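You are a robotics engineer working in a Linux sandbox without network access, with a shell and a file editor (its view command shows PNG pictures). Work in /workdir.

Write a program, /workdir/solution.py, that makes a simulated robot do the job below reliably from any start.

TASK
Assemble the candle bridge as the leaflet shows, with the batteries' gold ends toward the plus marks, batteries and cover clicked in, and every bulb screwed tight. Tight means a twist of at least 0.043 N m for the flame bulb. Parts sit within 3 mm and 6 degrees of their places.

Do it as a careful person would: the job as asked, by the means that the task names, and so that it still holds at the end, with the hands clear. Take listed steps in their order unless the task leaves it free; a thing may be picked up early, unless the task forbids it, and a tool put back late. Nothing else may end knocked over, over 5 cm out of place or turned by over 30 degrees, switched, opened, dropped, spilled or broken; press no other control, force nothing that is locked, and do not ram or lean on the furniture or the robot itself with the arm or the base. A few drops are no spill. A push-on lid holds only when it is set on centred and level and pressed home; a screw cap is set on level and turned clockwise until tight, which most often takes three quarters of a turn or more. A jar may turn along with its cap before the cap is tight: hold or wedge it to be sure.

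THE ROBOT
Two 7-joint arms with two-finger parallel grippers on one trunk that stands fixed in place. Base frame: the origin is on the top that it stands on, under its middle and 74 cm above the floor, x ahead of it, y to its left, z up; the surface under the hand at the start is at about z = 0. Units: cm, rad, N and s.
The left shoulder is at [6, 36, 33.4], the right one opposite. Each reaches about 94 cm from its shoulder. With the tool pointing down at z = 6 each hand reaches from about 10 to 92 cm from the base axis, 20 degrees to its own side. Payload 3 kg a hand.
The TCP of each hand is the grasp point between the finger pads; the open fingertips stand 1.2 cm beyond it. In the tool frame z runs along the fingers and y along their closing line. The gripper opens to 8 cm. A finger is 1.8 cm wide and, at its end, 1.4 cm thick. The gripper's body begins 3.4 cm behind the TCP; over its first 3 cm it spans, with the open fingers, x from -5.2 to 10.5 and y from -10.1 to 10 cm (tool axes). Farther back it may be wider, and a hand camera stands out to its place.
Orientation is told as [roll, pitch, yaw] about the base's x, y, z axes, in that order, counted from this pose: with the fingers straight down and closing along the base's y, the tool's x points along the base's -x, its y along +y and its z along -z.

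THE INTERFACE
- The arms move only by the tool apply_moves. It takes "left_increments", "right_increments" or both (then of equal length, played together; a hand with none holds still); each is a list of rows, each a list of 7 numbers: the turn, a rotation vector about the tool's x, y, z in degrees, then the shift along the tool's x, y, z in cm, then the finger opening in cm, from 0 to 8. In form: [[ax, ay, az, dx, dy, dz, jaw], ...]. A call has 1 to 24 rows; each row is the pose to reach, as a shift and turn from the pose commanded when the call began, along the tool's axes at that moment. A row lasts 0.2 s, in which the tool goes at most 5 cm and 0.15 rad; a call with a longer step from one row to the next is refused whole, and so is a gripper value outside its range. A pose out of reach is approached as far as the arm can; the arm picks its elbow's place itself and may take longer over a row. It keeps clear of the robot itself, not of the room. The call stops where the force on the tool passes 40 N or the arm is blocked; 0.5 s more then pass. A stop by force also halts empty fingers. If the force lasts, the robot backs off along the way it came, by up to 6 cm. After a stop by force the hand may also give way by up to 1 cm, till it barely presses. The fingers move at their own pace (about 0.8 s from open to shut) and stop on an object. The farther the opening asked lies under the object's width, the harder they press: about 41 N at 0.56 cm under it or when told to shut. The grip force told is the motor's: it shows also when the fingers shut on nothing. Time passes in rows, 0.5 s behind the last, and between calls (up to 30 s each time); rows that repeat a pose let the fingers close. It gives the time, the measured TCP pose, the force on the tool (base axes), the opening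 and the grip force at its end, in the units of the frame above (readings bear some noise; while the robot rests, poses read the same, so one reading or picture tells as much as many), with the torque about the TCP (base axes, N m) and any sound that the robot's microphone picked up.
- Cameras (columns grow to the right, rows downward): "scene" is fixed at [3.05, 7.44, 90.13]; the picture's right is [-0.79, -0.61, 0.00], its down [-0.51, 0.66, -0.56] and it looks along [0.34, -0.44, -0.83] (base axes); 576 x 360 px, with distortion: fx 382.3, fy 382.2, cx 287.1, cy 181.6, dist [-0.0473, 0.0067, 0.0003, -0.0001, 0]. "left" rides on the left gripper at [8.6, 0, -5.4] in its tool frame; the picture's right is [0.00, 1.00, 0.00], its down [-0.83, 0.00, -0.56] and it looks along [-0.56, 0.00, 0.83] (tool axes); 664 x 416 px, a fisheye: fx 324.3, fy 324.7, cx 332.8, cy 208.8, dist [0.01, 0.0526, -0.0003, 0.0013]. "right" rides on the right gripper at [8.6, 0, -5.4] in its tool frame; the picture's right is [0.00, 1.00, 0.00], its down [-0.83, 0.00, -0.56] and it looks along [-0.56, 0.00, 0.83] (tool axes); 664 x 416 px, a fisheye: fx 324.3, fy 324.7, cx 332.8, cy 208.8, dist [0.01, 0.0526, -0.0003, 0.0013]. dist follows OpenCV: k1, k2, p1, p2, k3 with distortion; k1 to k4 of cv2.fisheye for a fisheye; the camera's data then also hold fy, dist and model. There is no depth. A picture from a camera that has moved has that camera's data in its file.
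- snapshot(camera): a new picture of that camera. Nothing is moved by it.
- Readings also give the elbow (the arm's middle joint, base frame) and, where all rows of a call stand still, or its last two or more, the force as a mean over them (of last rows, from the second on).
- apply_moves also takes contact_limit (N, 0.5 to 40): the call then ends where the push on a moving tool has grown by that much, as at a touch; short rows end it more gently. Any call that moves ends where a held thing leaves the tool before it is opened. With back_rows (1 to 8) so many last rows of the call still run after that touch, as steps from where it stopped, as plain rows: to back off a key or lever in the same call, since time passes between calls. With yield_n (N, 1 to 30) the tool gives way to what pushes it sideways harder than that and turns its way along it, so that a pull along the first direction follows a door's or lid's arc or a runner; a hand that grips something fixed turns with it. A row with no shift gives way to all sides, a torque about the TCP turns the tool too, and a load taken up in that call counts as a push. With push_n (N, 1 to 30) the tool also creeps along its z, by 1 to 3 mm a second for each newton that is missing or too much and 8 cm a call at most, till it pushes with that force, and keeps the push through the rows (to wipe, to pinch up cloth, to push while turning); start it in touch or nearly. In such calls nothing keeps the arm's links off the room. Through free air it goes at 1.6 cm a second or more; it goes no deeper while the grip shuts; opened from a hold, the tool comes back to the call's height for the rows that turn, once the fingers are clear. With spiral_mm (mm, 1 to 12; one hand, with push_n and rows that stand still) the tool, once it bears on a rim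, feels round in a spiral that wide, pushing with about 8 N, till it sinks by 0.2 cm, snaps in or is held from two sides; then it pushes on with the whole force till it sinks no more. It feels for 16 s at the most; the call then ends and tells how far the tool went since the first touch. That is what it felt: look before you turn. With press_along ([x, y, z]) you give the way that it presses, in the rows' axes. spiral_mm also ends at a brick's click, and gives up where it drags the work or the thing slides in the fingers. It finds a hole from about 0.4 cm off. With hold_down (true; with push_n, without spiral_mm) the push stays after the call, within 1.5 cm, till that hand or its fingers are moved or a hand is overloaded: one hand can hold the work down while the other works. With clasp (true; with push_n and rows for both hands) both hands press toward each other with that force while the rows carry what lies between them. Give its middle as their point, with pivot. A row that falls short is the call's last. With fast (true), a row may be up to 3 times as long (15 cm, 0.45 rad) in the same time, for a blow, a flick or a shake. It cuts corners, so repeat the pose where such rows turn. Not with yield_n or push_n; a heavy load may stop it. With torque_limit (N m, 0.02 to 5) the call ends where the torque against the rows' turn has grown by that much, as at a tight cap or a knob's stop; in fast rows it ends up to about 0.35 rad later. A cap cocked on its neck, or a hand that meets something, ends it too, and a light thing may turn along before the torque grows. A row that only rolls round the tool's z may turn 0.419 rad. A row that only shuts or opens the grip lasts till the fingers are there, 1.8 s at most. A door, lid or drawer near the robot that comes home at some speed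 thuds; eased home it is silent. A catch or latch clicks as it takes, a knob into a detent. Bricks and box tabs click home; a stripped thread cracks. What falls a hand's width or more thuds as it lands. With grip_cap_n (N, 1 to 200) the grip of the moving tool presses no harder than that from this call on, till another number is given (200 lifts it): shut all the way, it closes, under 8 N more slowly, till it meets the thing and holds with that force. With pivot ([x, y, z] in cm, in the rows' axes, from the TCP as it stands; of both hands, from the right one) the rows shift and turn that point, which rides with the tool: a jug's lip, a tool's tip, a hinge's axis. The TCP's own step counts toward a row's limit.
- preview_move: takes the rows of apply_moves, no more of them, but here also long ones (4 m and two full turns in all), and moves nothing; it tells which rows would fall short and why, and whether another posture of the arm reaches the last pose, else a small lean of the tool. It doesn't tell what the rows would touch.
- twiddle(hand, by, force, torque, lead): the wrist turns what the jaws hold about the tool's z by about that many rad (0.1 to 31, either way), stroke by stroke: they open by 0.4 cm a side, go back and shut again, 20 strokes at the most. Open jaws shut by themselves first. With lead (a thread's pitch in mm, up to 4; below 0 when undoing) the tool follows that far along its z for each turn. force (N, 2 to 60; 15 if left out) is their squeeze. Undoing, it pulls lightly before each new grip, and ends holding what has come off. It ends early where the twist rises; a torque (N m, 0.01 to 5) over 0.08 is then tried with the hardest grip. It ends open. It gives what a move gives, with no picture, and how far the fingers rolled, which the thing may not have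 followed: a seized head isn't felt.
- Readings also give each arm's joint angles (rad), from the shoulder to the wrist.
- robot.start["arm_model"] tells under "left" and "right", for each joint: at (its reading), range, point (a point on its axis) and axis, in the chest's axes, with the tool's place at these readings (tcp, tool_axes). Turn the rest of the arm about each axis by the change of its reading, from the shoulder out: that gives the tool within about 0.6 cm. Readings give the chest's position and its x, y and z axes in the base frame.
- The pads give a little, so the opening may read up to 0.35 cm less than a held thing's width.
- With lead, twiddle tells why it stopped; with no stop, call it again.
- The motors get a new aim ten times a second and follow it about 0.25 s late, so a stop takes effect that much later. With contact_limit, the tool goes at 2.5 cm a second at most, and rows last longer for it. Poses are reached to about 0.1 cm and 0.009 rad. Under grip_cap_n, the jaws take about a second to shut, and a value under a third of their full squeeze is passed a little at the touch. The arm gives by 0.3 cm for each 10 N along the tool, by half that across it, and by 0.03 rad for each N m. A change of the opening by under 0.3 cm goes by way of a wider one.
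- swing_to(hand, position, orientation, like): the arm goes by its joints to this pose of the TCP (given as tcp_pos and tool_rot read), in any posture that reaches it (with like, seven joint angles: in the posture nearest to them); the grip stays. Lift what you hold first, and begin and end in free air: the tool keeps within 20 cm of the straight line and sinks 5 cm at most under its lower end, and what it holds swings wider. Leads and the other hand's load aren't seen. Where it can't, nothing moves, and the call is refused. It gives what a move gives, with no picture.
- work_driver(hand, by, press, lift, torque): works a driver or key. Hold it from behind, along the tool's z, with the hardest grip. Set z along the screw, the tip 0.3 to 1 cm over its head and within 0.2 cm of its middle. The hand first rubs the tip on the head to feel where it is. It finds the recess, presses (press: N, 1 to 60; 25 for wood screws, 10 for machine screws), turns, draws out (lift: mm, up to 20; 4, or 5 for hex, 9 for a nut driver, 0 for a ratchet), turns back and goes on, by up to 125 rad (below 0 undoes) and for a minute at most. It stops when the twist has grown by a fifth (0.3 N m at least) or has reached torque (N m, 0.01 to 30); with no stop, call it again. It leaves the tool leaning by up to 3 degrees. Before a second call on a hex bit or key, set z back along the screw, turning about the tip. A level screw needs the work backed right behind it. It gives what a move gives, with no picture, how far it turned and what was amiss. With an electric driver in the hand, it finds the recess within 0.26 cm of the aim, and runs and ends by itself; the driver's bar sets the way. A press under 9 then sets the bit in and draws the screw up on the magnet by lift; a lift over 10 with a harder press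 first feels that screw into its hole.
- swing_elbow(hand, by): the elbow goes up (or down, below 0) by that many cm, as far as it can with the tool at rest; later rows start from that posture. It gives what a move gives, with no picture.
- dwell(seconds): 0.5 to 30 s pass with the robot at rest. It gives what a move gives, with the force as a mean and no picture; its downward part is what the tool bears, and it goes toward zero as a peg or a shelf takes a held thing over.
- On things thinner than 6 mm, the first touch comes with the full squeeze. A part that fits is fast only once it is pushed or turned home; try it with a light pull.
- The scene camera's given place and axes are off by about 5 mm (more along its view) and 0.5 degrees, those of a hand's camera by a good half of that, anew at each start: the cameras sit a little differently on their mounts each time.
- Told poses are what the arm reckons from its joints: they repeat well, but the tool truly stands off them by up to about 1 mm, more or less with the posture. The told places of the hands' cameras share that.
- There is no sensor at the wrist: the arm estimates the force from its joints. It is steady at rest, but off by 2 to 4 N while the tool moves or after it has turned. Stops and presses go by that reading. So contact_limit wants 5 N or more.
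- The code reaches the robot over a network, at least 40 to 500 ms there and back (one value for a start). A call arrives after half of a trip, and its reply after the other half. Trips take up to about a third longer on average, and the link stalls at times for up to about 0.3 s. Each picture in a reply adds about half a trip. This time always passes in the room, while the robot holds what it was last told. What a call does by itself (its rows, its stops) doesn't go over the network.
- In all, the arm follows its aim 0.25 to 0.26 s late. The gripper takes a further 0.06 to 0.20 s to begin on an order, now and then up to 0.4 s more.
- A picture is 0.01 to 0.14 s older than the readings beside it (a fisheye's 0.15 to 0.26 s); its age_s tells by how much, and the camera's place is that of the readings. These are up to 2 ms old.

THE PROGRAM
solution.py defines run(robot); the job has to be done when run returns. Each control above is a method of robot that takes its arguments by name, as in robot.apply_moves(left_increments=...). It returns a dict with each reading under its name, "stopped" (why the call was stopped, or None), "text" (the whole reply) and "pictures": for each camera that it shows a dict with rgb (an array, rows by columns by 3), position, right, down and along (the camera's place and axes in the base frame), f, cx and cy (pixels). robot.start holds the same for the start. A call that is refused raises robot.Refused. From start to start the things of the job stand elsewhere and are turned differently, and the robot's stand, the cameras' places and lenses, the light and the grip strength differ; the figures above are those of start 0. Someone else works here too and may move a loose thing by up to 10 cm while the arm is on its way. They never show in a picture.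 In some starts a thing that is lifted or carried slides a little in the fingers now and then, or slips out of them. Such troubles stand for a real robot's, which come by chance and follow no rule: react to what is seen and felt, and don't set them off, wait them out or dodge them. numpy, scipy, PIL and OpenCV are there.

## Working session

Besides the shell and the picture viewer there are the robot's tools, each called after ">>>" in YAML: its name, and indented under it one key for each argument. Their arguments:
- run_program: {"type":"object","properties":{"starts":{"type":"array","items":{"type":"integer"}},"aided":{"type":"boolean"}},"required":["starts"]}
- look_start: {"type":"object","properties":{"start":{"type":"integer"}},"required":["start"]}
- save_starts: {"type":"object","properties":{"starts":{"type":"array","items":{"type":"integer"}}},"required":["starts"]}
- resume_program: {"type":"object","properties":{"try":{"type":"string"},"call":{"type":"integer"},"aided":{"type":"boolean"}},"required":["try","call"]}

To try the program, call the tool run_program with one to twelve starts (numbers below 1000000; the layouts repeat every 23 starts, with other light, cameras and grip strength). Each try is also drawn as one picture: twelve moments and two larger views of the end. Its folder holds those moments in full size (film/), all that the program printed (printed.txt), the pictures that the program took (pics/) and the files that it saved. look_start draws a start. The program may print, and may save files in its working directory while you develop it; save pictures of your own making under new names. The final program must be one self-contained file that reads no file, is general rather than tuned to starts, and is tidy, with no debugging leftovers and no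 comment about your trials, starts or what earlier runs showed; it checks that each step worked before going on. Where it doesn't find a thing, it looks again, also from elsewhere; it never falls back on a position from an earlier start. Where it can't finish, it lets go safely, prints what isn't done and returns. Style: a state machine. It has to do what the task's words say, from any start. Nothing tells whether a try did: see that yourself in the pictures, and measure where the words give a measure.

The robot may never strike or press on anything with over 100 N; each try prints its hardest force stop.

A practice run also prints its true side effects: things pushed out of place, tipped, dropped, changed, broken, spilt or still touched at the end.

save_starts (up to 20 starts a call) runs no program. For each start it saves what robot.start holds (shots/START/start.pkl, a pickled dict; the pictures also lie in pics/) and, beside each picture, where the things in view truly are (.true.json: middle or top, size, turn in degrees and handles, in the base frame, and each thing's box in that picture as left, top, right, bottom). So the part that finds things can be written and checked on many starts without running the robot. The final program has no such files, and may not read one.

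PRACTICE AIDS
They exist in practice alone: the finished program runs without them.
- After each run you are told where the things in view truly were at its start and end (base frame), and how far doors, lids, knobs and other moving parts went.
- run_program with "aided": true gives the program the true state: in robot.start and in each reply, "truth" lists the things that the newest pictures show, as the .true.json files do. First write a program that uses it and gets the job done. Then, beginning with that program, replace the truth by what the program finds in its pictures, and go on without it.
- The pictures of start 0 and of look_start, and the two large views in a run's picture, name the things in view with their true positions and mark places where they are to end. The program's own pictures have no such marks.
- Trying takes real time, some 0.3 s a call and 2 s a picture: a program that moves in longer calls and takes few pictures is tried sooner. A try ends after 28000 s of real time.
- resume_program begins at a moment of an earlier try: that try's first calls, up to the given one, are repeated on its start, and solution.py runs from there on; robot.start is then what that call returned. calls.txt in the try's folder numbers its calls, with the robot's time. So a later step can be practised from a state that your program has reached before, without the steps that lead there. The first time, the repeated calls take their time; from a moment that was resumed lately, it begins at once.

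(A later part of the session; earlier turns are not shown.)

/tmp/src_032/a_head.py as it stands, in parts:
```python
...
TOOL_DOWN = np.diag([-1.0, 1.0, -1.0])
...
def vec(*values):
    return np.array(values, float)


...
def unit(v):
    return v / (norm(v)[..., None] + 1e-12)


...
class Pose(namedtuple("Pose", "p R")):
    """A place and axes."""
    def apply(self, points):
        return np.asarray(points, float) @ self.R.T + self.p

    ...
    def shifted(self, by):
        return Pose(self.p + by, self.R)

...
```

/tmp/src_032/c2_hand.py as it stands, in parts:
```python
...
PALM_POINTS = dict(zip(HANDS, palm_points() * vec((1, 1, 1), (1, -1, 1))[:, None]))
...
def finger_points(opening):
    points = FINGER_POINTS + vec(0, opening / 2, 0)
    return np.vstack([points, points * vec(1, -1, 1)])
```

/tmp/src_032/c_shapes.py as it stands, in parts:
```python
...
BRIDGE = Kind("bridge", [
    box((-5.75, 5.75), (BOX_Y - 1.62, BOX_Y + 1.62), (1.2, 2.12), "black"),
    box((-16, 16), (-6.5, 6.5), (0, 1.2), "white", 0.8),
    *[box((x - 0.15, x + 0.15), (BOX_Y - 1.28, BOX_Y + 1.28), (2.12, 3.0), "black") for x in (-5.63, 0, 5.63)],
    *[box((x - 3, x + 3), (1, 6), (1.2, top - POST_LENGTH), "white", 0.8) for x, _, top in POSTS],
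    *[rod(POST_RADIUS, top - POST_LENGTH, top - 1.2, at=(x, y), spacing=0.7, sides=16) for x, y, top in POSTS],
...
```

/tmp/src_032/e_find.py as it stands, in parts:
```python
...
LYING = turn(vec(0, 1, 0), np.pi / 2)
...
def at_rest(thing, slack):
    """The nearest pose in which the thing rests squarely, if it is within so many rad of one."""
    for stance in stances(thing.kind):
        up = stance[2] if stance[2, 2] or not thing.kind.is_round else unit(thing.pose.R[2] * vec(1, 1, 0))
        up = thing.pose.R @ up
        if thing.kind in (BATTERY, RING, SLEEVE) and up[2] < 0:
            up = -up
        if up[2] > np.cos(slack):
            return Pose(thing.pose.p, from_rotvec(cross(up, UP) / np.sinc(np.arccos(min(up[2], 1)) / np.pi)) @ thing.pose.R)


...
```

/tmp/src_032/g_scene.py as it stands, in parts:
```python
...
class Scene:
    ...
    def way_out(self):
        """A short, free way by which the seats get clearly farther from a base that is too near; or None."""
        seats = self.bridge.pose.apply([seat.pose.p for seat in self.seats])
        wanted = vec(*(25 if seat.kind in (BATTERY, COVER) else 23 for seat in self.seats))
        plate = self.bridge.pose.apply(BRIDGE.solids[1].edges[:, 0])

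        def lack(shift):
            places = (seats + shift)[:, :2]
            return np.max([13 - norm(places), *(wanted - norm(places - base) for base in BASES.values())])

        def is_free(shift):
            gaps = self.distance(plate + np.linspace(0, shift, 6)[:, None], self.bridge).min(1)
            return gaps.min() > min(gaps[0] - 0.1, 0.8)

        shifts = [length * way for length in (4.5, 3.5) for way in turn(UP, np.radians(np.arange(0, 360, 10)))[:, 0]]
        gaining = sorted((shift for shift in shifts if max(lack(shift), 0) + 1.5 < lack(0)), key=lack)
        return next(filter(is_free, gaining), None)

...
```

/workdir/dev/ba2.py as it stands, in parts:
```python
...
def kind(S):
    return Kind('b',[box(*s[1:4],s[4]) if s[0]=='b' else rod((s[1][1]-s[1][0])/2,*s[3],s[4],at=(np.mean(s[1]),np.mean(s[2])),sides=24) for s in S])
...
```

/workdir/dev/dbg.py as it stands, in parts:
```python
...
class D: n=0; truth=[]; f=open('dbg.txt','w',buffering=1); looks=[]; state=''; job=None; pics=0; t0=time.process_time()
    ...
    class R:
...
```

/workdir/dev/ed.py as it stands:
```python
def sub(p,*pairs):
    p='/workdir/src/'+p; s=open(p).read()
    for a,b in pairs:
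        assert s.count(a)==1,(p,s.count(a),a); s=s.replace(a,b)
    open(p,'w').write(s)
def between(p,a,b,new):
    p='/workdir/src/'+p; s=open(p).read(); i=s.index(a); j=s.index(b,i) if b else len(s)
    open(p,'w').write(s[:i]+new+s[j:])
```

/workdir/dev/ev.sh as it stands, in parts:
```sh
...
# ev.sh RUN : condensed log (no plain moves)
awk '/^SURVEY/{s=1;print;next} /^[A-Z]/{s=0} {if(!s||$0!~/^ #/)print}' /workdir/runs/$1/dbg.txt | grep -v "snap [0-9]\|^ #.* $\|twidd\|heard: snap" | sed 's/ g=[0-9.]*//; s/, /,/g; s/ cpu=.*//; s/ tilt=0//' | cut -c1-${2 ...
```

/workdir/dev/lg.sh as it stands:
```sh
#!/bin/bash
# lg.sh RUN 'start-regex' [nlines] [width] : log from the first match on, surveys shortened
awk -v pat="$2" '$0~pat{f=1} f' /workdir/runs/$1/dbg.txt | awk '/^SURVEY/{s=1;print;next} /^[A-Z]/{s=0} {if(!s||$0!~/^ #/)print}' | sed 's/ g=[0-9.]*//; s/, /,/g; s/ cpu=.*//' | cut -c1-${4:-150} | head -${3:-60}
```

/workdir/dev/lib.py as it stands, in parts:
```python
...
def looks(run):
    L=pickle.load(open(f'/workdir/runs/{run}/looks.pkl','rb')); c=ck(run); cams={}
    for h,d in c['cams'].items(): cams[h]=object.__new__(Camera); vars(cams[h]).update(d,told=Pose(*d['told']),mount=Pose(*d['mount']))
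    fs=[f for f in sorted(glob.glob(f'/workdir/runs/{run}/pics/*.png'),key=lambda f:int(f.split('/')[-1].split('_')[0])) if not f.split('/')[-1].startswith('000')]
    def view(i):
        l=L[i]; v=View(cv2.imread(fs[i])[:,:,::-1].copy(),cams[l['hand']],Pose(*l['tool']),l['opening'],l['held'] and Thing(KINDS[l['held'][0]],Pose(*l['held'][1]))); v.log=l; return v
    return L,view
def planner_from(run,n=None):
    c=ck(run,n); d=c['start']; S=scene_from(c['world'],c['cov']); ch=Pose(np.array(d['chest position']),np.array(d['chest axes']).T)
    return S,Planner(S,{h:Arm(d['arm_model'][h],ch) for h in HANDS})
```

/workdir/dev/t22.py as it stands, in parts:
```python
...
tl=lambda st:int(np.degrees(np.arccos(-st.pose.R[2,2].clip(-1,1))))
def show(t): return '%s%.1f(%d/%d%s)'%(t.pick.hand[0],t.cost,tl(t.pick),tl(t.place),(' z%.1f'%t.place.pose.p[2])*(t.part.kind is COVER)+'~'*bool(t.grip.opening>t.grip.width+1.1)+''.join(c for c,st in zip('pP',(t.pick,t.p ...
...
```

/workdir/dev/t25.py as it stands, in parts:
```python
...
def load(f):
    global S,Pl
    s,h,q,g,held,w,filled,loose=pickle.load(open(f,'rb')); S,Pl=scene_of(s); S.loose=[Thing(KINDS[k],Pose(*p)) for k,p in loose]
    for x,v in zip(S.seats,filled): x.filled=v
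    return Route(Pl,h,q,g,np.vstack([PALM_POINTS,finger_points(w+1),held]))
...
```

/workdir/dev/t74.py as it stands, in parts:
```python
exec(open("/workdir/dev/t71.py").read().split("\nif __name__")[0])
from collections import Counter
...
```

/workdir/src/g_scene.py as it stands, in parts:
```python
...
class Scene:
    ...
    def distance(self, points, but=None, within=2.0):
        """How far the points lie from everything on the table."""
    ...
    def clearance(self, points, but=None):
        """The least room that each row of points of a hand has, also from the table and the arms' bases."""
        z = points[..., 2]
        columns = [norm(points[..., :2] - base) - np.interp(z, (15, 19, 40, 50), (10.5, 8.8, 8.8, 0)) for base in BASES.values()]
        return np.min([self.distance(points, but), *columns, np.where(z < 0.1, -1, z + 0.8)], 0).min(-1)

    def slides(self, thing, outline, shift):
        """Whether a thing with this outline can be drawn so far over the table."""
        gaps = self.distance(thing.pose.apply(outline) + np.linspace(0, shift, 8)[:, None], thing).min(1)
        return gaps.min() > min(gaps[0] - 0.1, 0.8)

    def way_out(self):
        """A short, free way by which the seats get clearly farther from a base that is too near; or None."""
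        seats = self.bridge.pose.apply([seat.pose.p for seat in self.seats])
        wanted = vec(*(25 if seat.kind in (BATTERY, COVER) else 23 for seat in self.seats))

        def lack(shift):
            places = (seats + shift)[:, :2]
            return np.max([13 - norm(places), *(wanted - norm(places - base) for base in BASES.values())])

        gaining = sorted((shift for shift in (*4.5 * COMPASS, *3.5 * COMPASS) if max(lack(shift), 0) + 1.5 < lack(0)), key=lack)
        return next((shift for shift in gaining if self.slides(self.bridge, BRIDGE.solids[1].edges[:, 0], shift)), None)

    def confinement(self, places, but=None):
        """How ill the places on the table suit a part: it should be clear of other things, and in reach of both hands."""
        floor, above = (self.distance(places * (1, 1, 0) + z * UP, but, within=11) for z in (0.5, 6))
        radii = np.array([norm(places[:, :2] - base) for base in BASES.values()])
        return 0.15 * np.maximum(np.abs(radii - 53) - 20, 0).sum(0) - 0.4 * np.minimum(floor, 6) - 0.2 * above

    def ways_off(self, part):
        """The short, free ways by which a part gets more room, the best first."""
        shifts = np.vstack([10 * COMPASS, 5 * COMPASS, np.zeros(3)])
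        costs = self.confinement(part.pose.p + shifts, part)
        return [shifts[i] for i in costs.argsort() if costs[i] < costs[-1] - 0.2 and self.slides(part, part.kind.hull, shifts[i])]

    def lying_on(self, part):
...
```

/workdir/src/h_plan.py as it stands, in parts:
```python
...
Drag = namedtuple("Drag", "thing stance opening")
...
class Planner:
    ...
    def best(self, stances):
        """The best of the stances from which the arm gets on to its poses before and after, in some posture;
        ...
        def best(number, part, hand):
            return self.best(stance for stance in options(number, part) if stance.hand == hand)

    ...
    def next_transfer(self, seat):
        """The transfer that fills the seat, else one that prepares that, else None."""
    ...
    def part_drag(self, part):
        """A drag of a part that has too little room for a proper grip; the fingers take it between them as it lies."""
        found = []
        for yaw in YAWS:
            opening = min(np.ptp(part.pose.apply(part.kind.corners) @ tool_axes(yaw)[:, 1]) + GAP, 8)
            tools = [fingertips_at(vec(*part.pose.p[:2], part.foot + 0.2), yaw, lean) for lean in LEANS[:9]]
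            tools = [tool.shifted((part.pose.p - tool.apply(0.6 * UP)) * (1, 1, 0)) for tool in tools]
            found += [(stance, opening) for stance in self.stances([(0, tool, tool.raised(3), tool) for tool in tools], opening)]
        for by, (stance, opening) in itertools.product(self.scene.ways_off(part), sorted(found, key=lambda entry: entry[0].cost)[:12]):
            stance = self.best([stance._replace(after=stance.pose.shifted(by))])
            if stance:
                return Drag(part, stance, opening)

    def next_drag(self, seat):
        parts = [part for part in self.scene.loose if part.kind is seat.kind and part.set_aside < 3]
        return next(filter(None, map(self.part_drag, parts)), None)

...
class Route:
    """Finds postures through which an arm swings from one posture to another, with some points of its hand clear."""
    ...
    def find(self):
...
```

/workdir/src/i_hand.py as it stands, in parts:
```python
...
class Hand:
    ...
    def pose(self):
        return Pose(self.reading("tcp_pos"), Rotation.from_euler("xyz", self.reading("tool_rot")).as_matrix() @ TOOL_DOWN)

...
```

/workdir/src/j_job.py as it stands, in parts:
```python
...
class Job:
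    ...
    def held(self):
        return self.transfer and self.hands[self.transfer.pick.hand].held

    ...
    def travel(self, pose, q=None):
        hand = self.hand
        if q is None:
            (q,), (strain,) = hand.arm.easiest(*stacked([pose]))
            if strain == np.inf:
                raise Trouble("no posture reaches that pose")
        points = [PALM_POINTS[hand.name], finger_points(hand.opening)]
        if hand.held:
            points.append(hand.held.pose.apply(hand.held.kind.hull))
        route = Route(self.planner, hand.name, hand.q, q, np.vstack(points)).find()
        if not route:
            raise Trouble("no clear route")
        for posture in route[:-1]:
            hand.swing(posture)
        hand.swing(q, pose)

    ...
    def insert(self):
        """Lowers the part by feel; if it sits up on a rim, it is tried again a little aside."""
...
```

```bash
cd /workdir && cat > /tmp/e.py <<'E'
import sys; sys.path.insert(0,'/workdir/dev')
from ed import *
sub('e_find.py',('''        up = stance[2] if stance[2, 2] or not thing.kind.is_round else unit(thing.pose.R[2] * vec(1, 1, 0))
        up = thing.pose.R @ up
''','''        rolls = thing.kind.is_round and stance is LYING
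        up = thing.pose.R @ (unit(thing.pose.R[2] * vec(1, 1, 0)) if rolls else stance[2])
'''))
sub('h_plan.py',('part.foot + 0.2), yaw','max(part.foot, 0) + 0.2), yaw'))
E
python3 /tmp/e.py; grep -n "at_rest" src/*; dev/mk.sh "" x31.py; grep -B12 -A3 "TROUBLE" runs/032_start167/dbg.txt | sed 's/ g=[0-9.]*//; s/, /,/g; s/ cpu=.*//' | cut -c1-170
```

```text
src/e_find.py:97:def at_rest(thing, slack):
src/e_find.py:113:    square = at_rest(thing, 0.15)
src/g_scene.py:80:        level = Thing(but.kind, at_rest(but, 0.4) or but.pose).foot if isinstance(but, Thing) else 0
2289 solution.py
 #112 swing l t=209 p=[62.33,54.98,65.59] r=[0.22,-0.35,0.02] F=[3.6,0.2,-1.8] o=6.04 [1.4,0.1,-1.8,1.4,0.0,1.4,-0.3] 
 #113 swing l t=211 p=[52.01,-1.59,81.74] r=[0.71,-0.41,-1.31] F=[2.0,-0.4,0.8] o=6.04 [1.8,0.2,-1.3,1.0,-0.1,1.4,-0.6] 
 #114 swing l t=213 p=[45.79,-29.41,53.24] r=[0.54,0.17,-2.03] F=[-0.4,0.5,-1.2] o=6.04 [1.5,0.6,-0.7,0.9,-0.0,1.3,-1.1] 
 #115 swing l t=214 p=[39.68,-35.93,15.05] r=[0.0,0.0,-2.7] F=[-0.3,0.1,-0.3] o=6.04 [1.2,1.1,-0.1,0.8,0.1,1.2,-1.6] 
 #117 snap 18 
   battery ev=0.40 ag=0.75 p=[41.25,-35.11,1.29] ax=[0.9,0.43,0.0]  
 #118 apply* l t=218 p=[39.63,-35.88,9.02] r=[0.0,0.0,-2.7] F=[-0.3,-0.5,0.3] o=3.56  
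 #120 snap 19 
   battery ev=0.40 ag=0.71 p=[41.27,-35.12,1.29] ax=[0.91,0.42,0.0]  
 #121 apply* l t=222 p=[39.57,-35.86,5.95] r=[0.0,0.0,-2.71] F=[-0.8,0.6,-0.4] o=3.56  
PICK battery at +3 cm
 #122 apply* l t=224 p=[39.5,-35.89,2.99] r=[-0.0,0.0,-2.71] F=[0.4,1.5,2.4] o=3.56  
  TROUBLE the hand met something on its way to the battery
RECOVER battery at +3 cm
 #124 apply l t=226 p=[39.52,-35.91,3.0] r=[0.0,0.0,-2.71] F=[0.8,1.2,0.1] o=4.56  
 #125 apply l t=228 p=[39.54,-35.95,10.97] r=[0.0,0.0,-2.71] F=[2.6,0.2,-0.3] o=4.56  
```

>>> run_program:
  starts: [4,3]
  aided: true

```text
start 4: the program ran to its end; ended at 488 s after 236 calls; force stops 0; side effects: none; picture: runs/036_start4/film.png
truly, at the start (base frame, cm): candle bridge middle [33.3, 1.5, 7.4], turned -90.0 degrees; drip ring middle [26.5, 34.7, 0.6], turned -70.0 degrees; candle sleeve middle [34.0, 37.6, 2.9], turned 63.0 degrees; drip ring middle [46.9, 9.5, 0.6], turned 98.0 degrees; candle sleeve middle [14.4, 20.7, 2.9], turned -151.0 degrees; drip ring middle [57.6, 42.2, 0.6], turned -28.0 degrees; candle sleeve middle [25.6, 35.3, 4.0], turned 132.0 degrees; drip ring middle [8.8, 23.1, 0.6], turned -104.0 degrees; candle sleeve middle [23.1, 0.1, 2.9], turned -77.0 degrees; drip ring middle [49.0, 31.3, 0.6], turned 39.0 degrees; candle sleeve middle [47.2, 5.8, 2.9], turned -157.0 degrees; flame bulb middle [43.7, -1.0, 2.6], turned -105.0 degrees; flame bulb middle [27.1, -35.7, 2.6], turned 21.0 degrees; flame bulb middle [35.8, -32.6, 2.6], turned 144.0 degrees; flame bulb middle [28.4, -26.1, 2.6], turned 102.0 degrees; flame bulb middle [50.0, -8.6, 2.6], turned 130.0 degrees
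truly, at the end (base frame, cm): candle bridge middle [33.3, 1.5, 7.4], turned -90.0 degrees; drip ring middle [26.5, 34.7, 0.6], turned -70.0 degrees; candle sleeve middle [34.0, 37.6, 2.9], turned 63.0 degrees; drip ring middle [16.6, 12.3, 0.6], turned 98.0 degrees; candle sleeve middle [14.1, 23.4, 1.0], turned -173.0 degrees; drip ring middle [57.6, 42.2, 0.6], turned -28.0 degrees; candle sleeve middle [25.6, 35.3, 4.0], turned 132.0 degrees; drip ring middle [8.8, 23.1, 0.6], turned -104.0 degrees; candle sleeve middle [23.1, 0.1, 2.9], turned -77.0 degrees; drip ring middle [49.0, 31.3, 0.6], turned 39.0 degrees; candle sleeve middle [47.2, 5.8, 2.9], turned -157.0 degrees; flame bulb middle [43.7, -1.0, 2.6], turned -105.0 degrees; flame bulb middle [27.1, -35.7, 2.6], turned 21.0 degrees; flame bulb middle [21.0, 13.8, 1.0], turned -109.0 degrees; flame bulb middle [28.4, -26.1, 2.6], turned 102.0 degrees; flame bulb middle [50.0, -8.6, 2.6], turned 130.0 degrees
not done: battery at -3 cm, battery at +3 cm, cover at +0 cm, drip ring at -12 cm, drip ring at +12 cm, drip ring at -6 cm, drip ring at +6 cm, drip ring at +0 cm, sleeve at -12 cm, sleeve at +12 cm, sleeve at -6 cm, sleeve at +6 cm, sleeve at +0 cm, bulb at -12 cm, bulb at +12 cm, bulb at -6 cm, bulb at +6 cm, bulb at +0 cm

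start 3: the program ran to its end; ended at 326 s after 189 calls; force stops 0; side effects: none; picture: runs/036_start3/film.png
truly, at the start (base frame, cm): candle bridge middle [36.3, -9.2, 7.4], turned -86.0 degrees; drip ring middle [10.5, -6.0, 0.6], turned -92.0 degrees; candle sleeve middle [52.1, 16.4, 2.9], turned -77.0 degrees; drip ring middle [58.4, 27.2, 0.6], turned -38.0 degrees; candle sleeve middle [30.0, 25.3, 1.0], turned 36.0 degrees; drip ring middle [6.9, 10.8, 0.6], turned 177.0 degrees; candle sleeve middle [51.9, 23.1, 2.9], turned -168.0 degrees; drip ring middle [34.5, 21.0, 0.6], turned 73.0 degrees; candle sleeve middle [44.8, 25.9, 2.9], turned -60.0 degrees; drip ring middle [18.7, 30.4, 0.6], turned 119.0 degrees; candle sleeve middle [22.7, 23.1, 2.9], turned -113.0 degrees; flame bulb middle [22.5, -4.4, 2.6], turned -74.0 degrees; flame bulb middle [49.3, -15.9, 2.6], turned -127.0 degrees; flame bulb middle [48.5, -1.0, 2.6], turned 147.0 degrees; flame bulb middle [42.6, -46.8, 2.6], turned 91.0 degrees; flame bulb middle [7.7, -15.5, 2.6], turned -91.0 degrees
truly, at the end (base frame, cm): candle bridge middle [36.3, -9.2, 7.4], turned -86.0 degrees; drip ring middle [10.5, -6.0, 0.6], turned -92.0 degrees; candle sleeve middle [52.1, 16.4, 2.9], turned -77.0 degrees; drip ring middle [58.4, 27.2, 0.6], turned -38.0 degrees; candle sleeve middle [30.0, 25.3, 1.0], turned 36.0 degrees; drip ring middle [6.9, 10.8, 0.6], turned 177.0 degrees; candle sleeve middle [51.9, 23.1, 2.9], turned -168.0 degrees; drip ring middle [15.4, -0.5, 0.6], turned 164.0 degrees; candle sleeve middle [44.8, 25.9, 2.9], turned -60.0 degrees; drip ring middle [18.7, 30.4, 0.6], turned 119.0 degrees; candle sleeve middle [22.7, 23.1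, 2.9], turned -113.0 degrees; flame bulb middle [17.9, 4.1, 1.0], turned -102.0 degrees; flame bulb middle [49.3, -15.9, 2.6], turned -127.0 degrees; flame bulb middle [48.5, -1.0, 2.6], turned 147.0 degrees; flame bulb middle [42.6, -46.8, 2.6], turned 91.0 degrees; flame bulb middle [7.7, -15.5, 2.6], turned -91.0 degrees
pick: the fingers closed to 0.0 cm at the battery
not done: battery at -3 cm, battery at +3 cm, cover at +0 cm, drip ring at -12 cm, drip ring at +12 cm, drip ring at -6 cm, drip ring at +6 cm, drip ring at +0 cm, sleeve at -12 cm, sleeve at +12 cm, sleeve at -6 cm, sleeve at +6 cm, sleeve at +0 cm, bulb at -12 cm, bulb at +12 cm, bulb at -6 cm, bulb at +6 cm, bulb at +0 cm
```

```bash
cd /workdir && grep -h "RESULT\|NO DRAG\|LOST\|TROUBLE\|NOT LAID" runs/036*/dbg.txt; for p in "does not get to its pose" "not to be seen"; do grep -B14 -A6 "TROUBLE.*$p" runs/032_start161/dbg.txt | sed 's/ g=[0-9.]*//; s/, /,/g; s/ cpu=.*//' | cut -c1-200; echo; done
```

```text
  RESULT bulb 90 tilt 45.0 err [0.0, -0.1, -0.0] turned 0.0 True
  RESULT bulb 60 tilt 0.0 err [-0.3, 0.1, 0.0] turned 46.0 True
  RESULT bulb 75 tilt 30.0 err [0.1, 0.1, -0.0] turned 1.0 True
  RESULT bulb 45 tilt 15.0 err [0.0, 0.1, 0.0] turned 28.0 True
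  TROUBLE the fingers closed to 0.0 cm at the battery
  NOT LAID
  RESULT drip ring 90 tilt 45.0 err [0.0, -0.0, 0.0] turned 102.0 True
  RESULT bulb 90 tilt 0.0 err [0.2, 0.3, -0.0] turned -1.0 True
  RESULT bulb 60 tilt 30.0 err [0.3, 0.6, 0.8] turned 38.0 True
  NO DRAG 75
  RESULT bulb 45 tilt 45.0 err [-0.1, 0.1, -0.8] turned 31.0 True
  RESULT battery 90 tilt 0.0 err [1.4, -0.2, 0.0] turned 1.0 True
  RESULT battery 60 tilt 30.0 err [-0.2, 0.0, -0.0] turned 1.0 True
  RESULT battery 75 tilt 15.0 err [-0.1, -0.0, -0.0] turned 0.0 True
  NO DRAG 45
  RESULT drip ring 90 tilt 0.0 err [0.1, 0.0, 0.0] turned 99.0 True
 #428 snap 89 
   bridge agree=0.78 p=[35.68,-47.31,-0.16] err=[-0.02,-0.11,-0.16] tilt=0 yaw=-24.4/-24.0
   sleeve ev=0.47 ag=0.62 p=[48.06,-49.07,7.21] ax=[0.0,-0.0,1.0] err=[-0.04,-0.07,-0.19] tilt=0 off=[0.0,0.0,-0.02]
CHOOSE sleeve at +12 cm
   left cost=2.9 sleeve at [49.0,-13.6,1.1] grip=11 seat
LOOK sleeve at -6 cm
 #429 swing r t=688 p=[25.07,-86.91,46.74] r=[0.07,-0.01,-1.2] F=[-0.1,-0.9,0.0] o=2.78 [-0.4,-0.1,-0.8,1.8,0.0,1.4,0.0] 
 #430 swing l t=690 p=[50.15,67.62,52.32] r=[-0.0,0.07,0.04] F=[-0.6,2.5,-1.0] o=2.7 [1.1,-0.1,-1.6,1.6,-0.1,1.6,-0.5] 
 #431 swing l t=692 p=[57.91,36.68,59.67] r=[-0.03,0.16,-1.1] F=[-2.0,3.4,0.6] o=2.7 [0.9,0.1,-0.9,1.3,-0.1,1.9,-1.1] 
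 #432 swing l t=696 p=[53.72,-11.99,30.01] r=[-0.01,-0.5,3.01] F=[-3.4,2.0,1.0] o=2.7 [0.6,0.8,0.2,0.9,0.1,1.9,-2.5] 
 swing_to REFUSED : it found no way there; nothing moved [57.5,-14.5,13.2] [0.6,0.94,0.19,1.13,0.12,1.51,-2.57]
 #433 swing l t=698 p=[54.08,-12.51,21.54] r=[-0.02,-0.51,3.01] F=[-4.0,3.1,0.8] o=2.7 [0.6,0.9,0.2,1.0,0.1,1.7,-2.5] 
 swing_to REFUSED : it found no way there; nothing moved [57.5,-14.5,13.2] [0.6,0.94,0.19,1.13,0.12,1.51,-2.57]
 #434 apply* l t=701 p=[56.96,-14.21,14.16] r=[-0.0,-0.52,3.03] F=[1.0,-1.1,-0.4] o=2.7  ['left hand out of reach,approached as far as the arm can: row 4 (row 4: the arm is stretched; short by 1.2 cm 
  TROUBLE the hand does not get to its pose
RECOVER sleeve at -6 cm
 #436 apply l t=704 p=[56.97,-14.23,14.23] r=[0.0,-0.52,3.03] F=[1.3,-1.2,-0.6] o=3.68  
 #437 apply l t=704 p=[56.97,-14.24,16.24] r=[0.0,-0.52,3.03] F=[0.8,0.2,-1.8] o=3.68  
CHOOSE sleeve at -6 cm
   right cost=2.8 sleeve at [49.0,-13.6,1.1] grip=11 seat
LOOK sleeve at -6 cm

 #753 twidd r t=1636 p=[31.72,-40.92,14.59] r=[0.05,-0.06,1.83] F=[1.6,-0.2,-0.4] o=3.13  ['fingers rolled: 0.593']
 #754 apply r t=1638 p=[31.66,-40.95,14.58] r=[-0.0,-0.08,2.43] F=[-0.8,-0.7,-0.3] o=3.13  
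 #755 twidd r t=1644 p=[31.69,-40.95,14.6] r=[0.05,-0.06,1.83] F=[0.5,0.3,-1.2] o=3.13  ['fingers rolled: 0.593']
 #756 apply r t=1646 p=[31.7,-40.99,14.54] r=[0.0,-0.08,2.43] F=[-0.4,-0.9,-0.1] o=3.13  
 #757 twidd r t=1658 p=[31.67,-41.02,14.53] r=[0.01,-0.08,2.31] F=[0.7,-0.2,-1.4] o=3.13  ['fingers rolled: 0.035','stopped: the twist at the wrist rose to the torque asked for']
 #758 apply r t=1659 p=[31.79,-40.92,14.54] r=[0.01,-0.08,2.43] F=[0.0,-0.9,-0.6] o=3.13  
 #759 twidd r t=1670 p=[31.68,-40.99,14.51] r=[0.0,-0.08,2.41] F=[0.0,-1.0,-0.8] o=3.1  ['fingers rolled: 0.035','stopped: the twist at the wrist rose to the torque asked for']
 #760 apply r t=1671 p=[31.65,-40.98,16.51] r=[0.0,-0.08,2.41] F=[0.1,-0.3,-1.3] o=3.1  
CHECK bulb at -6 cm
 #762 snap 127 
   bridge agree=0.44 p=[36.21,-47.19,-0.1] err=[0.71,-0.49,-0.1] tilt=0 yaw=-26.6/-26.0
   bridge agree=0.18 p=[35.59,-43.99,0.0] err=[0.09,2.71,0.0] tilt=0 yaw=-22.8/-26.0
   bridge agree=0.15 p=[33.87,-50.84,-0.02] err=[-1.63,-4.14,-0.02] tilt=0 yaw=110.1/-26.0
   bridge agree=0.08 p=[30.26,-44.41,-0.01] err=[-5.24,2.29,-0.01] tilt=0 yaw=21.9/-26.0
  TROUBLE the bridge is not to be seen at its place
RECOVER bulb at -6 cm
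 #764 apply r t=1675 p=[31.66,-40.97,16.54] r=[0.0,-0.08,2.41] F=[0.1,-0.2,-1.1] o=4.09  
 #765 apply r t=1676 p=[31.63,-40.99,18.55] r=[0.0,-0.08,2.41] F=[-0.3,-0.2,-1.5] o=4.09  
CHOOSE bulb at -6 cm
SURVEY bulb at -6 cm
 #766 swing r t=1677 p=[31.67,-41.04,22.35] r=[0.0,-0.08,2.41] F=[-0.5,-0.3,0.2] o=4.09 [-0.9,-1.0,0.8,3.0,0.7,1.2,-3.2] 
```

```bash
cd /workdir && python3 - <<'E'
import pickle
L=pickle.load(open('runs/036_start4/looks.pkl','rb'))
for i,l in enumerate(L):
    t=[(t['centre'],t['tilt']) for t in l['truth'] if t['name']=='candle sleeve' and abs(t['centre'][0]-14.3)<3 and abs(t['centre'][1]-22)<5]
    if t: print(i,l['n'],l['state'],t)
E
dev/lg.sh 036_start4 'RESULT bulb 45' 200 150 | grep -v snap | tail -62
```

```text
0 5 SURVEY [([14.4, 20.7, 2.9], 0)]
1 9 SURVEY [([14.4, 20.7, 2.9], 0)]
2 12 SURVEY [([14.4, 20.7, 2.9], 0)]
3 15 SURVEY [([14.4, 20.7, 2.9], 0)]
4 22 SURVEY [([14.4, 20.7, 2.9], 0)]
5 26 SURVEY [([14.4, 20.7, 2.9], 0)]
6 29 SURVEY [([14.4, 20.7, 2.9], 0)]
7 32 SURVEY [([14.4, 20.7, 2.9], 0)]
8 35 LOOK [([14.4, 20.7, 2.9], 0)]
9 38 LOOK [([14.4, 20.7, 2.9], 0)]
10 44 PICK [([14.4, 20.7, 2.9], 0)]
11 49 ALIGN [([14.4, 20.7, 2.9], 0)]
12 52 ALIGN [([14.4, 20.7, 2.9], 0)]
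13 59 RELEASE [([14.4, 20.7, 2.9], 0)]
14 64 DRAG [([14.4, 20.7, 2.9], 0)]
15 72 DRAG [([14.4, 20.7, 2.9], 0)]
16 77 DRAG [([14.4, 20.7, 2.9], 0)]
17 85 DRAG [([14.4, 20.7, 2.9], 0)]
18 95 DRAG [([14.4, 20.7, 2.9], 0)]
19 103 DRAG [([14.1, 23.4, 1.0], 90)]
20 109 LOOK [([14.1, 23.4, 1.0], 90)]
21 112 LOOK [([14.1, 23.4, 1.0], 90)]
22 118 PICK [([14.1, 23.4, 1.0], 90)]
23 122 ALIGN [([14.1, 23.4, 1.0], 90)]
24 125 ALIGN [([14.1, 23.4, 1.0], 90)]
25 132 RELEASE [([14.1, 23.4, 1.0], 90)]
26 144 DRAG [([14.1, 23.4, 1.0], 90)]
27 152 DRAG [([14.1, 23.4, 1.0], 90)]
28 164 DRAG [([14.1, 23.4, 1.0], 90)]
29 172 DRAG [([14.1, 23.4, 1.0], 90)]
30 184 DRAG [([14.1, 23.4, 1.0], 90)]
31 192 DRAG [([14.1, 23.4, 1.0], 90)]
32 196 LOOK [([14.1, 23.4, 1.0], 90)]
33 199 LOOK [([14.1, 23.4, 1.0], 90)]
34 205 PICK [([14.1, 23.4, 1.0], 90)]
35 209 ALIGN [([14.1, 23.4, 1.0], 90)]
36 212 ALIGN [([14.1, 23.4, 1.0], 90)]
37 219 RELEASE [([14.1, 23.4, 1.0], 90)]
38 223 DRAG [([14.1, 23.4, 1.0], 90)]
39 231 DRAG [([14.1, 23.4, 1.0], 90)]
 #180 swing r t=385 p=[19.09,6.88,14.42] r=[-0.0,0.26,-0.23] F=[0.9,1.1,1.3] o=5.77 [0.6,0.1,0.6,2.5,0.4,0.6,1.1] 
 #181 swing r t=386 p=[19.1,6.91,10.6] r=[-0.0,0.26,-0.23] F=[1.0,2.3,1.1] o=5.77 [0.6,0.2,0.6,2.5,0.3,0.5,1.2] 
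 #182 apply r t=388 p=[19.1,6.9,10.61] r=[-0.0,0.26,-0.23] F=[0.4,2.4,0.8] o=6.26  
   battery ev=0.54 ag=0.87 p=[18.92,6.92,1.28] ax=[-0.03,1.0,0.0]  
 #185 apply* r t=393 p=[19.1,6.85,4.58] r=[-0.0,0.26,-0.23] F=[-0.1,-0.3,1.0] o=6.26  
 #186 apply* r t=395 p=[19.09,6.86,1.58] r=[0.0,0.26,-0.24] F=[-0.3,-1.0,0.1] o=6.26  
 #187 apply r t=396 p=[19.09,6.85,1.58] r=[0.0,0.26,-0.24] F=[-0.4,-0.7,0.2] o=5.22  
 #188 apply* r t=400 p=[12.52,9.32,1.6] r=[0.0,0.26,-0.24] F=[0.0,-0.5,-1.2] o=5.25  
 #189 apply r t=402 p=[12.52,9.32,1.6] r=[0.0,0.26,-0.23] F=[0.0,-0.2,-1.1] o=6.23  
 #190 apply r t=404 p=[12.54,9.44,8.6] r=[0.0,0.26,-0.23] F=[0.1,-0.3,-0.6] o=6.23  
   battery ev=0.48 ag=0.69 p=[12.33,9.35,1.28] ax=[-0.03,1.0,0.0]  
CHOOSE battery at -3 cm
  RESULT battery 75 tilt 15.0 err [-0.1,-0.0,-0.0] turned 0.0 True
  NO DRAG 45
   right cost=2.8 drip ring at [46.9,9.4,0.6] grip=2 ASIDE
LOOK battery at -3 cm
 #193 swing r t=414 p=[48.6,12.29,21.99] r=[0.0,-0.26,-2.1] F=[-3.5,2.6,-5.6] o=6.23 [0.7,0.6,0.1,1.5,-0.1,1.3,-3.3] 
 #194 swing r t=416 p=[48.58,12.29,14.05] r=[0.0,-0.26,-2.09] F=[-3.0,0.3,-5.4] o=6.23 [0.8,0.7,0.1,1.6,-0.1,1.2,-3.3] 
   drip ring ev=0.34 ag=0.67 p=[46.94,9.47,0.55] ax=[0.0,-0.0,1.0] err=[0.04,-0.03,-0.05] tilt=0 
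 #197 apply* r t=421 p=[47.83,11.01,8.28] r=[0.0,-0.26,-2.1] F=[0.0,-0.1,2.3] o=4.84  
   drip ring ev=0.27 ag=0.66 p=[46.94,9.42,0.55] ax=[-0.0,0.0,1.0] err=[0.04,-0.08,-0.05] tilt=0 
 #200 apply* r t=424 p=[47.45,10.2,5.41] r=[-0.0,-0.26,-2.09] F=[1.2,0.8,-1.4] o=4.84  
PICK battery at -3 cm
 #201 apply* r t=427 p=[46.86,9.34,1.47] r=[-0.0,-0.26,-2.09] F=[-1.3,-0.7,2.2] o=4.84  
 #202 apply r t=429 p=[46.88,9.36,1.49] r=[0.0,-0.26,-2.1] F=[-1.5,0.2,2.2] o=3.89  
 #203 apply r t=430 p=[46.88,9.31,7.49] r=[0.0,-0.26,-2.1] F=[-1.6,0.9,0.2] o=3.89  
   held d=[-0.02,0.01,-0.06] rot=[-0.0,-0.0,0.0] ev=0.26 ag=0.57 err=[0.04,-0.12,0.07] tilt=0
CARRY battery at -3 cm
 #206 swing r t=434 p=[46.91,9.41,30.0] r=[0.0,-0.26,-2.1] F=[-1.1,0.9,-0.3] o=3.89 [0.7,0.4,0.1,1.6,-0.1,1.4,-3.3] 
 #207 swing r t=436 p=[19.93,5.95,10.47] r=[-0.0,-0.26,-2.09] F=[-1.0,0.3,0.2] o=3.89 [1.0,0.2,0.2,2.4,0.0,0.8,-3.0] 
ALIGN battery at -3 cm
   held d=[-0.02,0.01,-0.04] rot=[-0.0,-0.01,0.0] ev=0.31 ag=0.78 err=[-0.01,-0.06,0.05] tilt=0
 #210 apply* r t=441 p=[19.9,5.83,5.49] r=[0.0,-0.26,-2.09] F=[0.3,-0.1,-0.2] o=3.89  
   held d=[-0.03,0.01,-0.05] rot=[-0.0,-0.01,0.0] ev=0.25 ag=0.70 err=[-0.06,-0.12,-0.01] tilt=0
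 #213 apply r t=444 p=[20.06,6.03,5.62] r=[0.0,-0.25,-2.1] F=[0.5,0.5,-0.6] o=3.89  
INSERT battery at -3 cm
 #214 apply* r t=446 p=[20.04,6.06,3.9] r=[0.0,-0.25,-2.1] F=[-0.1,-0.5,-0.4] o=3.89  
 #215 apply* r t=448 p=[20.01,6.02,1.58] r=[0.0,-0.25,-2.1] F=[0.0,0.7,0.3] o=3.89  
RELEASE battery at -3 cm
 #216 apply r t=449 p=[20.01,6.03,1.59] r=[0.0,-0.25,-2.1] F=[0.3,0.2,0.5] o=4.49  
 #217 apply r t=451 p=[20.06,5.95,9.6] r=[0.0,-0.25,-2.1] F=[-0.2,-0.4,0.3] o=4.49  
   drip ring ev=0.48 ag=0.67 p=[20.09,6.2,0.55] ax=[0.0,-0.0,1.0] err=[-0.01,-0.0,-0.05] tilt=0 
CHOOSE battery at -3 cm
DRAG battery at -3 cm
 #220 swing r t=459 p=[20.15,6.24,10.36] r=[0.0,0.0,1.52] F=[0.3,-0.2,1.0] o=4.49 [1.2,0.2,0.0,2.6,0.0,0.4,-0.3] 
 #221 apply r t=460 p=[20.15,6.24,10.35] r=[0.0,0.0,1.52] F=[0.3,-0.5,1.0] o=4.99  
   drip ring ev=0.53 ag=0.77 p=[20.18,6.19,0.55] ax=[-0.0,-0.0,1.0] err=[0.08,-0.01,-0.05] tilt=0 
 #224 apply* r t=465 p=[20.14,6.19,4.47] r=[0.0,0.0,1.52] F=[0.7,-0.3,-0.2] o=4.99  
 #225 apply* r t=467 p=[20.23,6.18,1.34] r=[-0.01,0.0,1.52] F=[-0.8,0.7,0.2] o=4.99  
 #226 apply r t=469 p=[20.22,6.17,1.34] r=[-0.01,0.0,1.52] F=[-0.3,0.7,0.2] o=3.86  
 #227 apply* r t=473 p=[16.68,12.24,1.4] r=[0.0,0.0,1.52] F=[-0.2,-0.9,0.8] o=3.86  
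 #228 apply r t=474 p=[16.68,12.25,1.43] r=[0.0,0.0,1.52] F=[0.0,-1.0,0.2] o=4.96  
 #229 apply r t=476 p=[16.67,12.19,8.44] r=[0.0,0.0,1.52] F=[-0.4,0.5,-0.8] o=4.96  
   drip ring ev=0.40 ag=0.70 p=[16.64,12.28,0.55] ax=[-0.0,0.0,1.0] err=[0.04,-0.02,-0.05] tilt=0 
CHOOSE battery at -3 cm
  RESULT drip ring 90 tilt 0.0 err [0.1,0.0,0.0] turned 99.0 True
FINISH battery at -3 cm
 #232 swing r t=480 p=[16.72,12.22,29.96] r=[0.0,-0.0,1.52] F=[-0.4,0.6,-0.4] o=4.96 [1.2,-0.1,0.1,2.3,0.0,1.0,-0.2] 
 #233 swing r t=482 p=[44.64,-2.17,33.94] r=[0.07,-0.01,0.84] F=[0.5,-1.3,0.8] o=4.96 [1.1,-0.1,-0.4,2.2,0.0,1.1,-0.1] 
 #234 swing r t=484 p=[58.77,-32.03,36.45] r=[0.11,0.02,0.17] F=[2.3,-1.6,2.9] o=4.96 [1.0,-0.1,-0.9,2.0,0.0,1.2,-0.1] 
 #235 swing r t=486 p=[51.69,-65.32,38.34] r=[0.12,0.06,-0.51] F=[3.3,-2.4,3.4] o=4.96 [1.0,-0.1,-1.5,1.9,0.0,1.3,-0.0] 
 #236 swing r t=488 p=[25.27,-87.93,40.11] r=[0.09,0.11,-1.2] F=[4.9,-3.3,5.5] o=4.96 [0.8,-0.1,-2.0,1.8,-0.0,1.4,0.0] 
```

```bash
cd /workdir && export OMP_NUM_THREADS=1 OPENBLAS_NUM_THREADS=1 && cat > /tmp/e.py <<'E'
import sys; sys.path.insert(0,'/workdir/dev')
from ed import *
sub('g_scene.py',('''    def slides(self, thing, outline, shift):
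        """Whether a thing with this outline can be drawn so far over the table."""
        gaps = self.distance(thing.pose.apply(outline) + np.linspace(0, shift, 8)[:, None], thing).min(1)
''','''    def slides(self, points, shift, but):
        """Whether the points can be drawn so far and keep clear of the other things, or as clear as they are now."""
        gaps = self.distance(points + np.linspace(0, shift, 10)[:, None], but).min(1)
'''),
('''        return next((shift for shift in gaining if self.slides(self.bridge, BRIDGE.solids[1].edges[:, 0], shift)), None)
''','''        plate = self.bridge.pose.apply(BRIDGE.solids[1].edges[:, 0])
        return next((shift for shift in gaining if self.slides(plate, shift, self.bridge)), None)
'''),
('''        costs = self.confinement(part.pose.p + shifts, part)
        return [shifts[i] for i in costs.argsort() if costs[i] < costs[-1] - 0.2 and self.slides(part, part.kind.hull, shifts[i])]
''','''        costs, hull = self.confinement(part.pose.p + shifts, part), part.pose.apply(part.kind.hull)
        return [shifts[i] for i in costs.argsort() if costs[i] < costs[-1] - 0.2 and self.slides(hull, shifts[i], part)]
'''))
between('h_plan.py','        for by, (stance, opening) in itertools.product','    def next_drag','''        found.sort(key=lambda entry: entry[0].cost)
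        for by, (stance, opening) in itertools.product(self.scene.ways_off(part), found[:12]):
            if self.scene.slides(stance.pose.apply(hand_points(stance.hand, opening)), by, part):
                stance = self.best([stance._replace(after=stance.pose.shifted(by))])
                if stance:
                    return Drag(part, stance, opening)

''')
s=open('/workdir/src/c2_hand.py').read().rstrip('\n')+'''


def hand_points(name, opening):
    return np.vstack([PALM_POINTS[name], finger_points(opening)])
'''
open('/workdir/src/c2_hand.py','w').write(s)
sub('j_job.py',('''        points = [PALM_POINTS[hand.name], finger_points(hand.opening)]
        if hand.held:
            points.append(hand.held.pose.apply(hand.held.kind.hull))
        route = Route(self.planner, hand.name, hand.q, q, np.vstack(points)).find()
''','''        points = hand_points(hand.name, hand.opening)
        if hand.held:
            points = np.vstack([points, hand.held.pose.apply(hand.held.kind.hull)])
        route = Route(self.planner, hand.name, hand.q, q, points).find()
'''))
E
python3 /tmp/e.py; (python3 dev/t74.py 0 > /tmp/a0 2>&1 & python3 dev/t74.py 1 > /tmp/a1 2>&1; wait); cat /tmp/a0 /tmp/a1
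cat > dev/t75.py <<'E'
exec(open("/workdir/dev/t71.py").read().split("\nif __name__")[0])
S,Pl=planner_from('032_start177'); r=Pl.next_drag(S.seats[12]); print(r.stance.hand,tl(r.stance),r.stance.cost,r.stance.after.p-r.stance.pose.p,r.opening)
r.thing.pose=r.thing.pose.shifted(r.stance.after.p-r.stance.pose.p); t=Pl.next_transfer(S.seats[12]); print(t and show(t), t and t.seat)
E
python3 dev/t75.py; dev/lg.sh 036_start4 'RESULT bulb 60' 36 150 | grep -v snap | tail -20
```

```text
164 attery [ 55. -36.]  r14:5 o6.4 OK  0s
164 bulb [10. -1.]  l45:10 o6.1 OK  1s
163 bulb [24.  7.]  r14:10 o6.1 OK  1s
170 bulb [ 19. -28.]  l14:10 o6.2 OK  1s
Counter({'grip': 133, 'stuck': 13, 'drag': 4})
182 bulb [ 38. -30.]  l0:5 o6.2 OK  1s
182 bulb [32.  1.]  l29:10 o6.2 OK  0s
167 sleeve [15. 26.]  r29:10 o7.2 OK  0s
167 sleeve [13.  2.]  l14:5 o6.3 OK  1s
173 bulb [ 40. -14.]  l0:5 o6.2 OK  1s
Counter({'grip': 131, 'stuck': 13, 'drag': 5})
right 0 3.6879525085435962 [-3.42   9.397  0.   ] 7.189189772747778
l4.1(15/75) <__main__.Seat object at 0x7f8ab0bf3690>
 #96 apply* l t=214 p=[19.09,6.88,5.14] r=[0.05,0.81,3.03] F=[-0.3,0.4,-0.3] o=4.81  
 #97 apply* l t=216 p=[19.04,6.83,2.2] r=[0.05,0.82,3.03] F=[-1.8,0.0,1.7] o=4.81  
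 #98 apply l t=219 p=[19.04,6.84,2.2] r=[0.05,0.82,3.03] F=[-1.3,0.0,2.0] o=1.94  
 #99 apply* l t=223 p=[20.24,13.74,2.2] r=[0.05,0.82,3.03] F=[0.0,0.3,-1.1] o=1.91  
 #100 apply l t=225 p=[20.23,13.74,2.19] r=[0.05,0.82,3.03] F=[0.5,0.7,-1.4] o=4.81  
 #101 apply l t=226 p=[20.19,13.82,5.01] r=[0.05,0.82,3.03] F=[0.3,0.0,1.6] o=4.81  
   bulb ev=0.05 ag=0.23 p=[20.56,13.91,1.66] ax=[-0.74,0.63,-0.24] err=[-0.24,0.31,0.66] tilt=90 
CHOOSE battery at -3 cm
  RESULT bulb 45 tilt 45.0 err [-0.1,0.1,-0.8] turned 31.0 True
   left cost=3.7 battery at [18.8,-28.1,1.3] grip=47 ASIDE
LOOK battery at -3 cm
 #104 swing l t=234 p=[38.19,3.1,33.66] r=[0.71,0.29,-1.67] F=[0.9,0.4,-0.4] o=4.81 [1.3,-0.4,-0.3,2.5,-1.0,1.0,-0.1] 
 #105 swing l t=236 p=[38.87,17.38,69.39] r=[0.07,-0.71,-1.04] F=[-1.4,3.5,-3.5] o=4.81 [1.0,-0.8,-0.3,2.1,-0.1,1.2,-0.3] 
 #106 swing l t=239 p=[39.3,-14.1,48.42] r=[0.19,-0.16,-2.16] F=[-1.3,0.6,-3.5] o=4.81 [1.0,-0.0,0.0,1.8,0.1,1.2,-1.2] 
 #107 swing l t=241 p=[25.74,-29.07,13.25] r=[0.0,-0.53,-3.14] F=[-4.1,1.3,-3.2] o=4.81 [0.9,0.8,0.4,1.5,0.2,1.1,-2.1] 
   battery ev=0.62 ag=0.81 p=[18.95,-28.04,1.29] ax=[0.02,-1.0,-0.0]  
 #110 apply* l t=246 p=[22.94,-28.95,8.05] r=[0.0,-0.52,-3.13] F=[0.1,1.1,1.9] o=7.92  
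   battery ev=0.48 ag=0.77 p=[18.94,-28.04,1.29] ax=[0.01,-1.0,-0.0]  
 #113 apply* l t=250 p=[21.35,-29.05,5.53] r=[-0.01,-0.52,-3.12] F=[1.6,-0.2,-3.0] o=7.92  
PICK battery at -3 cm
```

```bash
cd /workdir && export OMP_NUM_THREADS=1 OPENBLAS_NUM_THREADS=1 && cat > dev/t76.py <<'E'
exec(open("/workdir/dev/t71.py").read().split("\nif __name__")[0])
S,Pl=planner_from('036_start4',90); print([(p.kind.name[:4],p.pose.p.round(1).tolist()) for p in S.loose])
R=Rotation.from_euler('xyz',[0.05,0.82,3.03]).as_matrix()@TOOL_DOWN
for p in np.linspace((19.04,6.84,2.2),(20.24,13.74,2.2),6):
    t=Pose(p,R); print(S.clearance(t.apply(PALM_POINTS['left'])[None]))
E
python3 dev/t76.py
```

```text
[('cove', [13.9, -5.1, 1.6]), ('slee', [23.0, 0.1, 2.9]), ('slee', [47.2, 5.8, 2.9]), ('slee', [33.9, 37.6, 2.9]), ('slee', [14.4, 20.7, 2.9]), ('slee', [25.6, 35.4, 3.7]), ('batt', [18.8, -28.1, 1.3]), ('batt', [64.5, -28.4, 1.3]), ('bulb', [50.0, -8.7, 2.6]), ('bulb', [43.7, -1.0, 2.6]), ('bulb', [28.3, -26.2, 2.6]), ('bulb', [27.1, -35.7, 2.6]), ('drip', [49.0, 31.3, 0.6]), ('drip', [57.6, 42.2, 0.6]), ('drip', [46.9, 9.4, 0.6]), ('drip', [8.7, 23.1, 0.6]), ('drip', [26.4, 34.7, 0.6]), ('bulb', [19.6, 6.7, 1.8])]
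[0.325]
[0.222]
[-0.624]
[-0.364]
[-0.441]
[-0.511]
```

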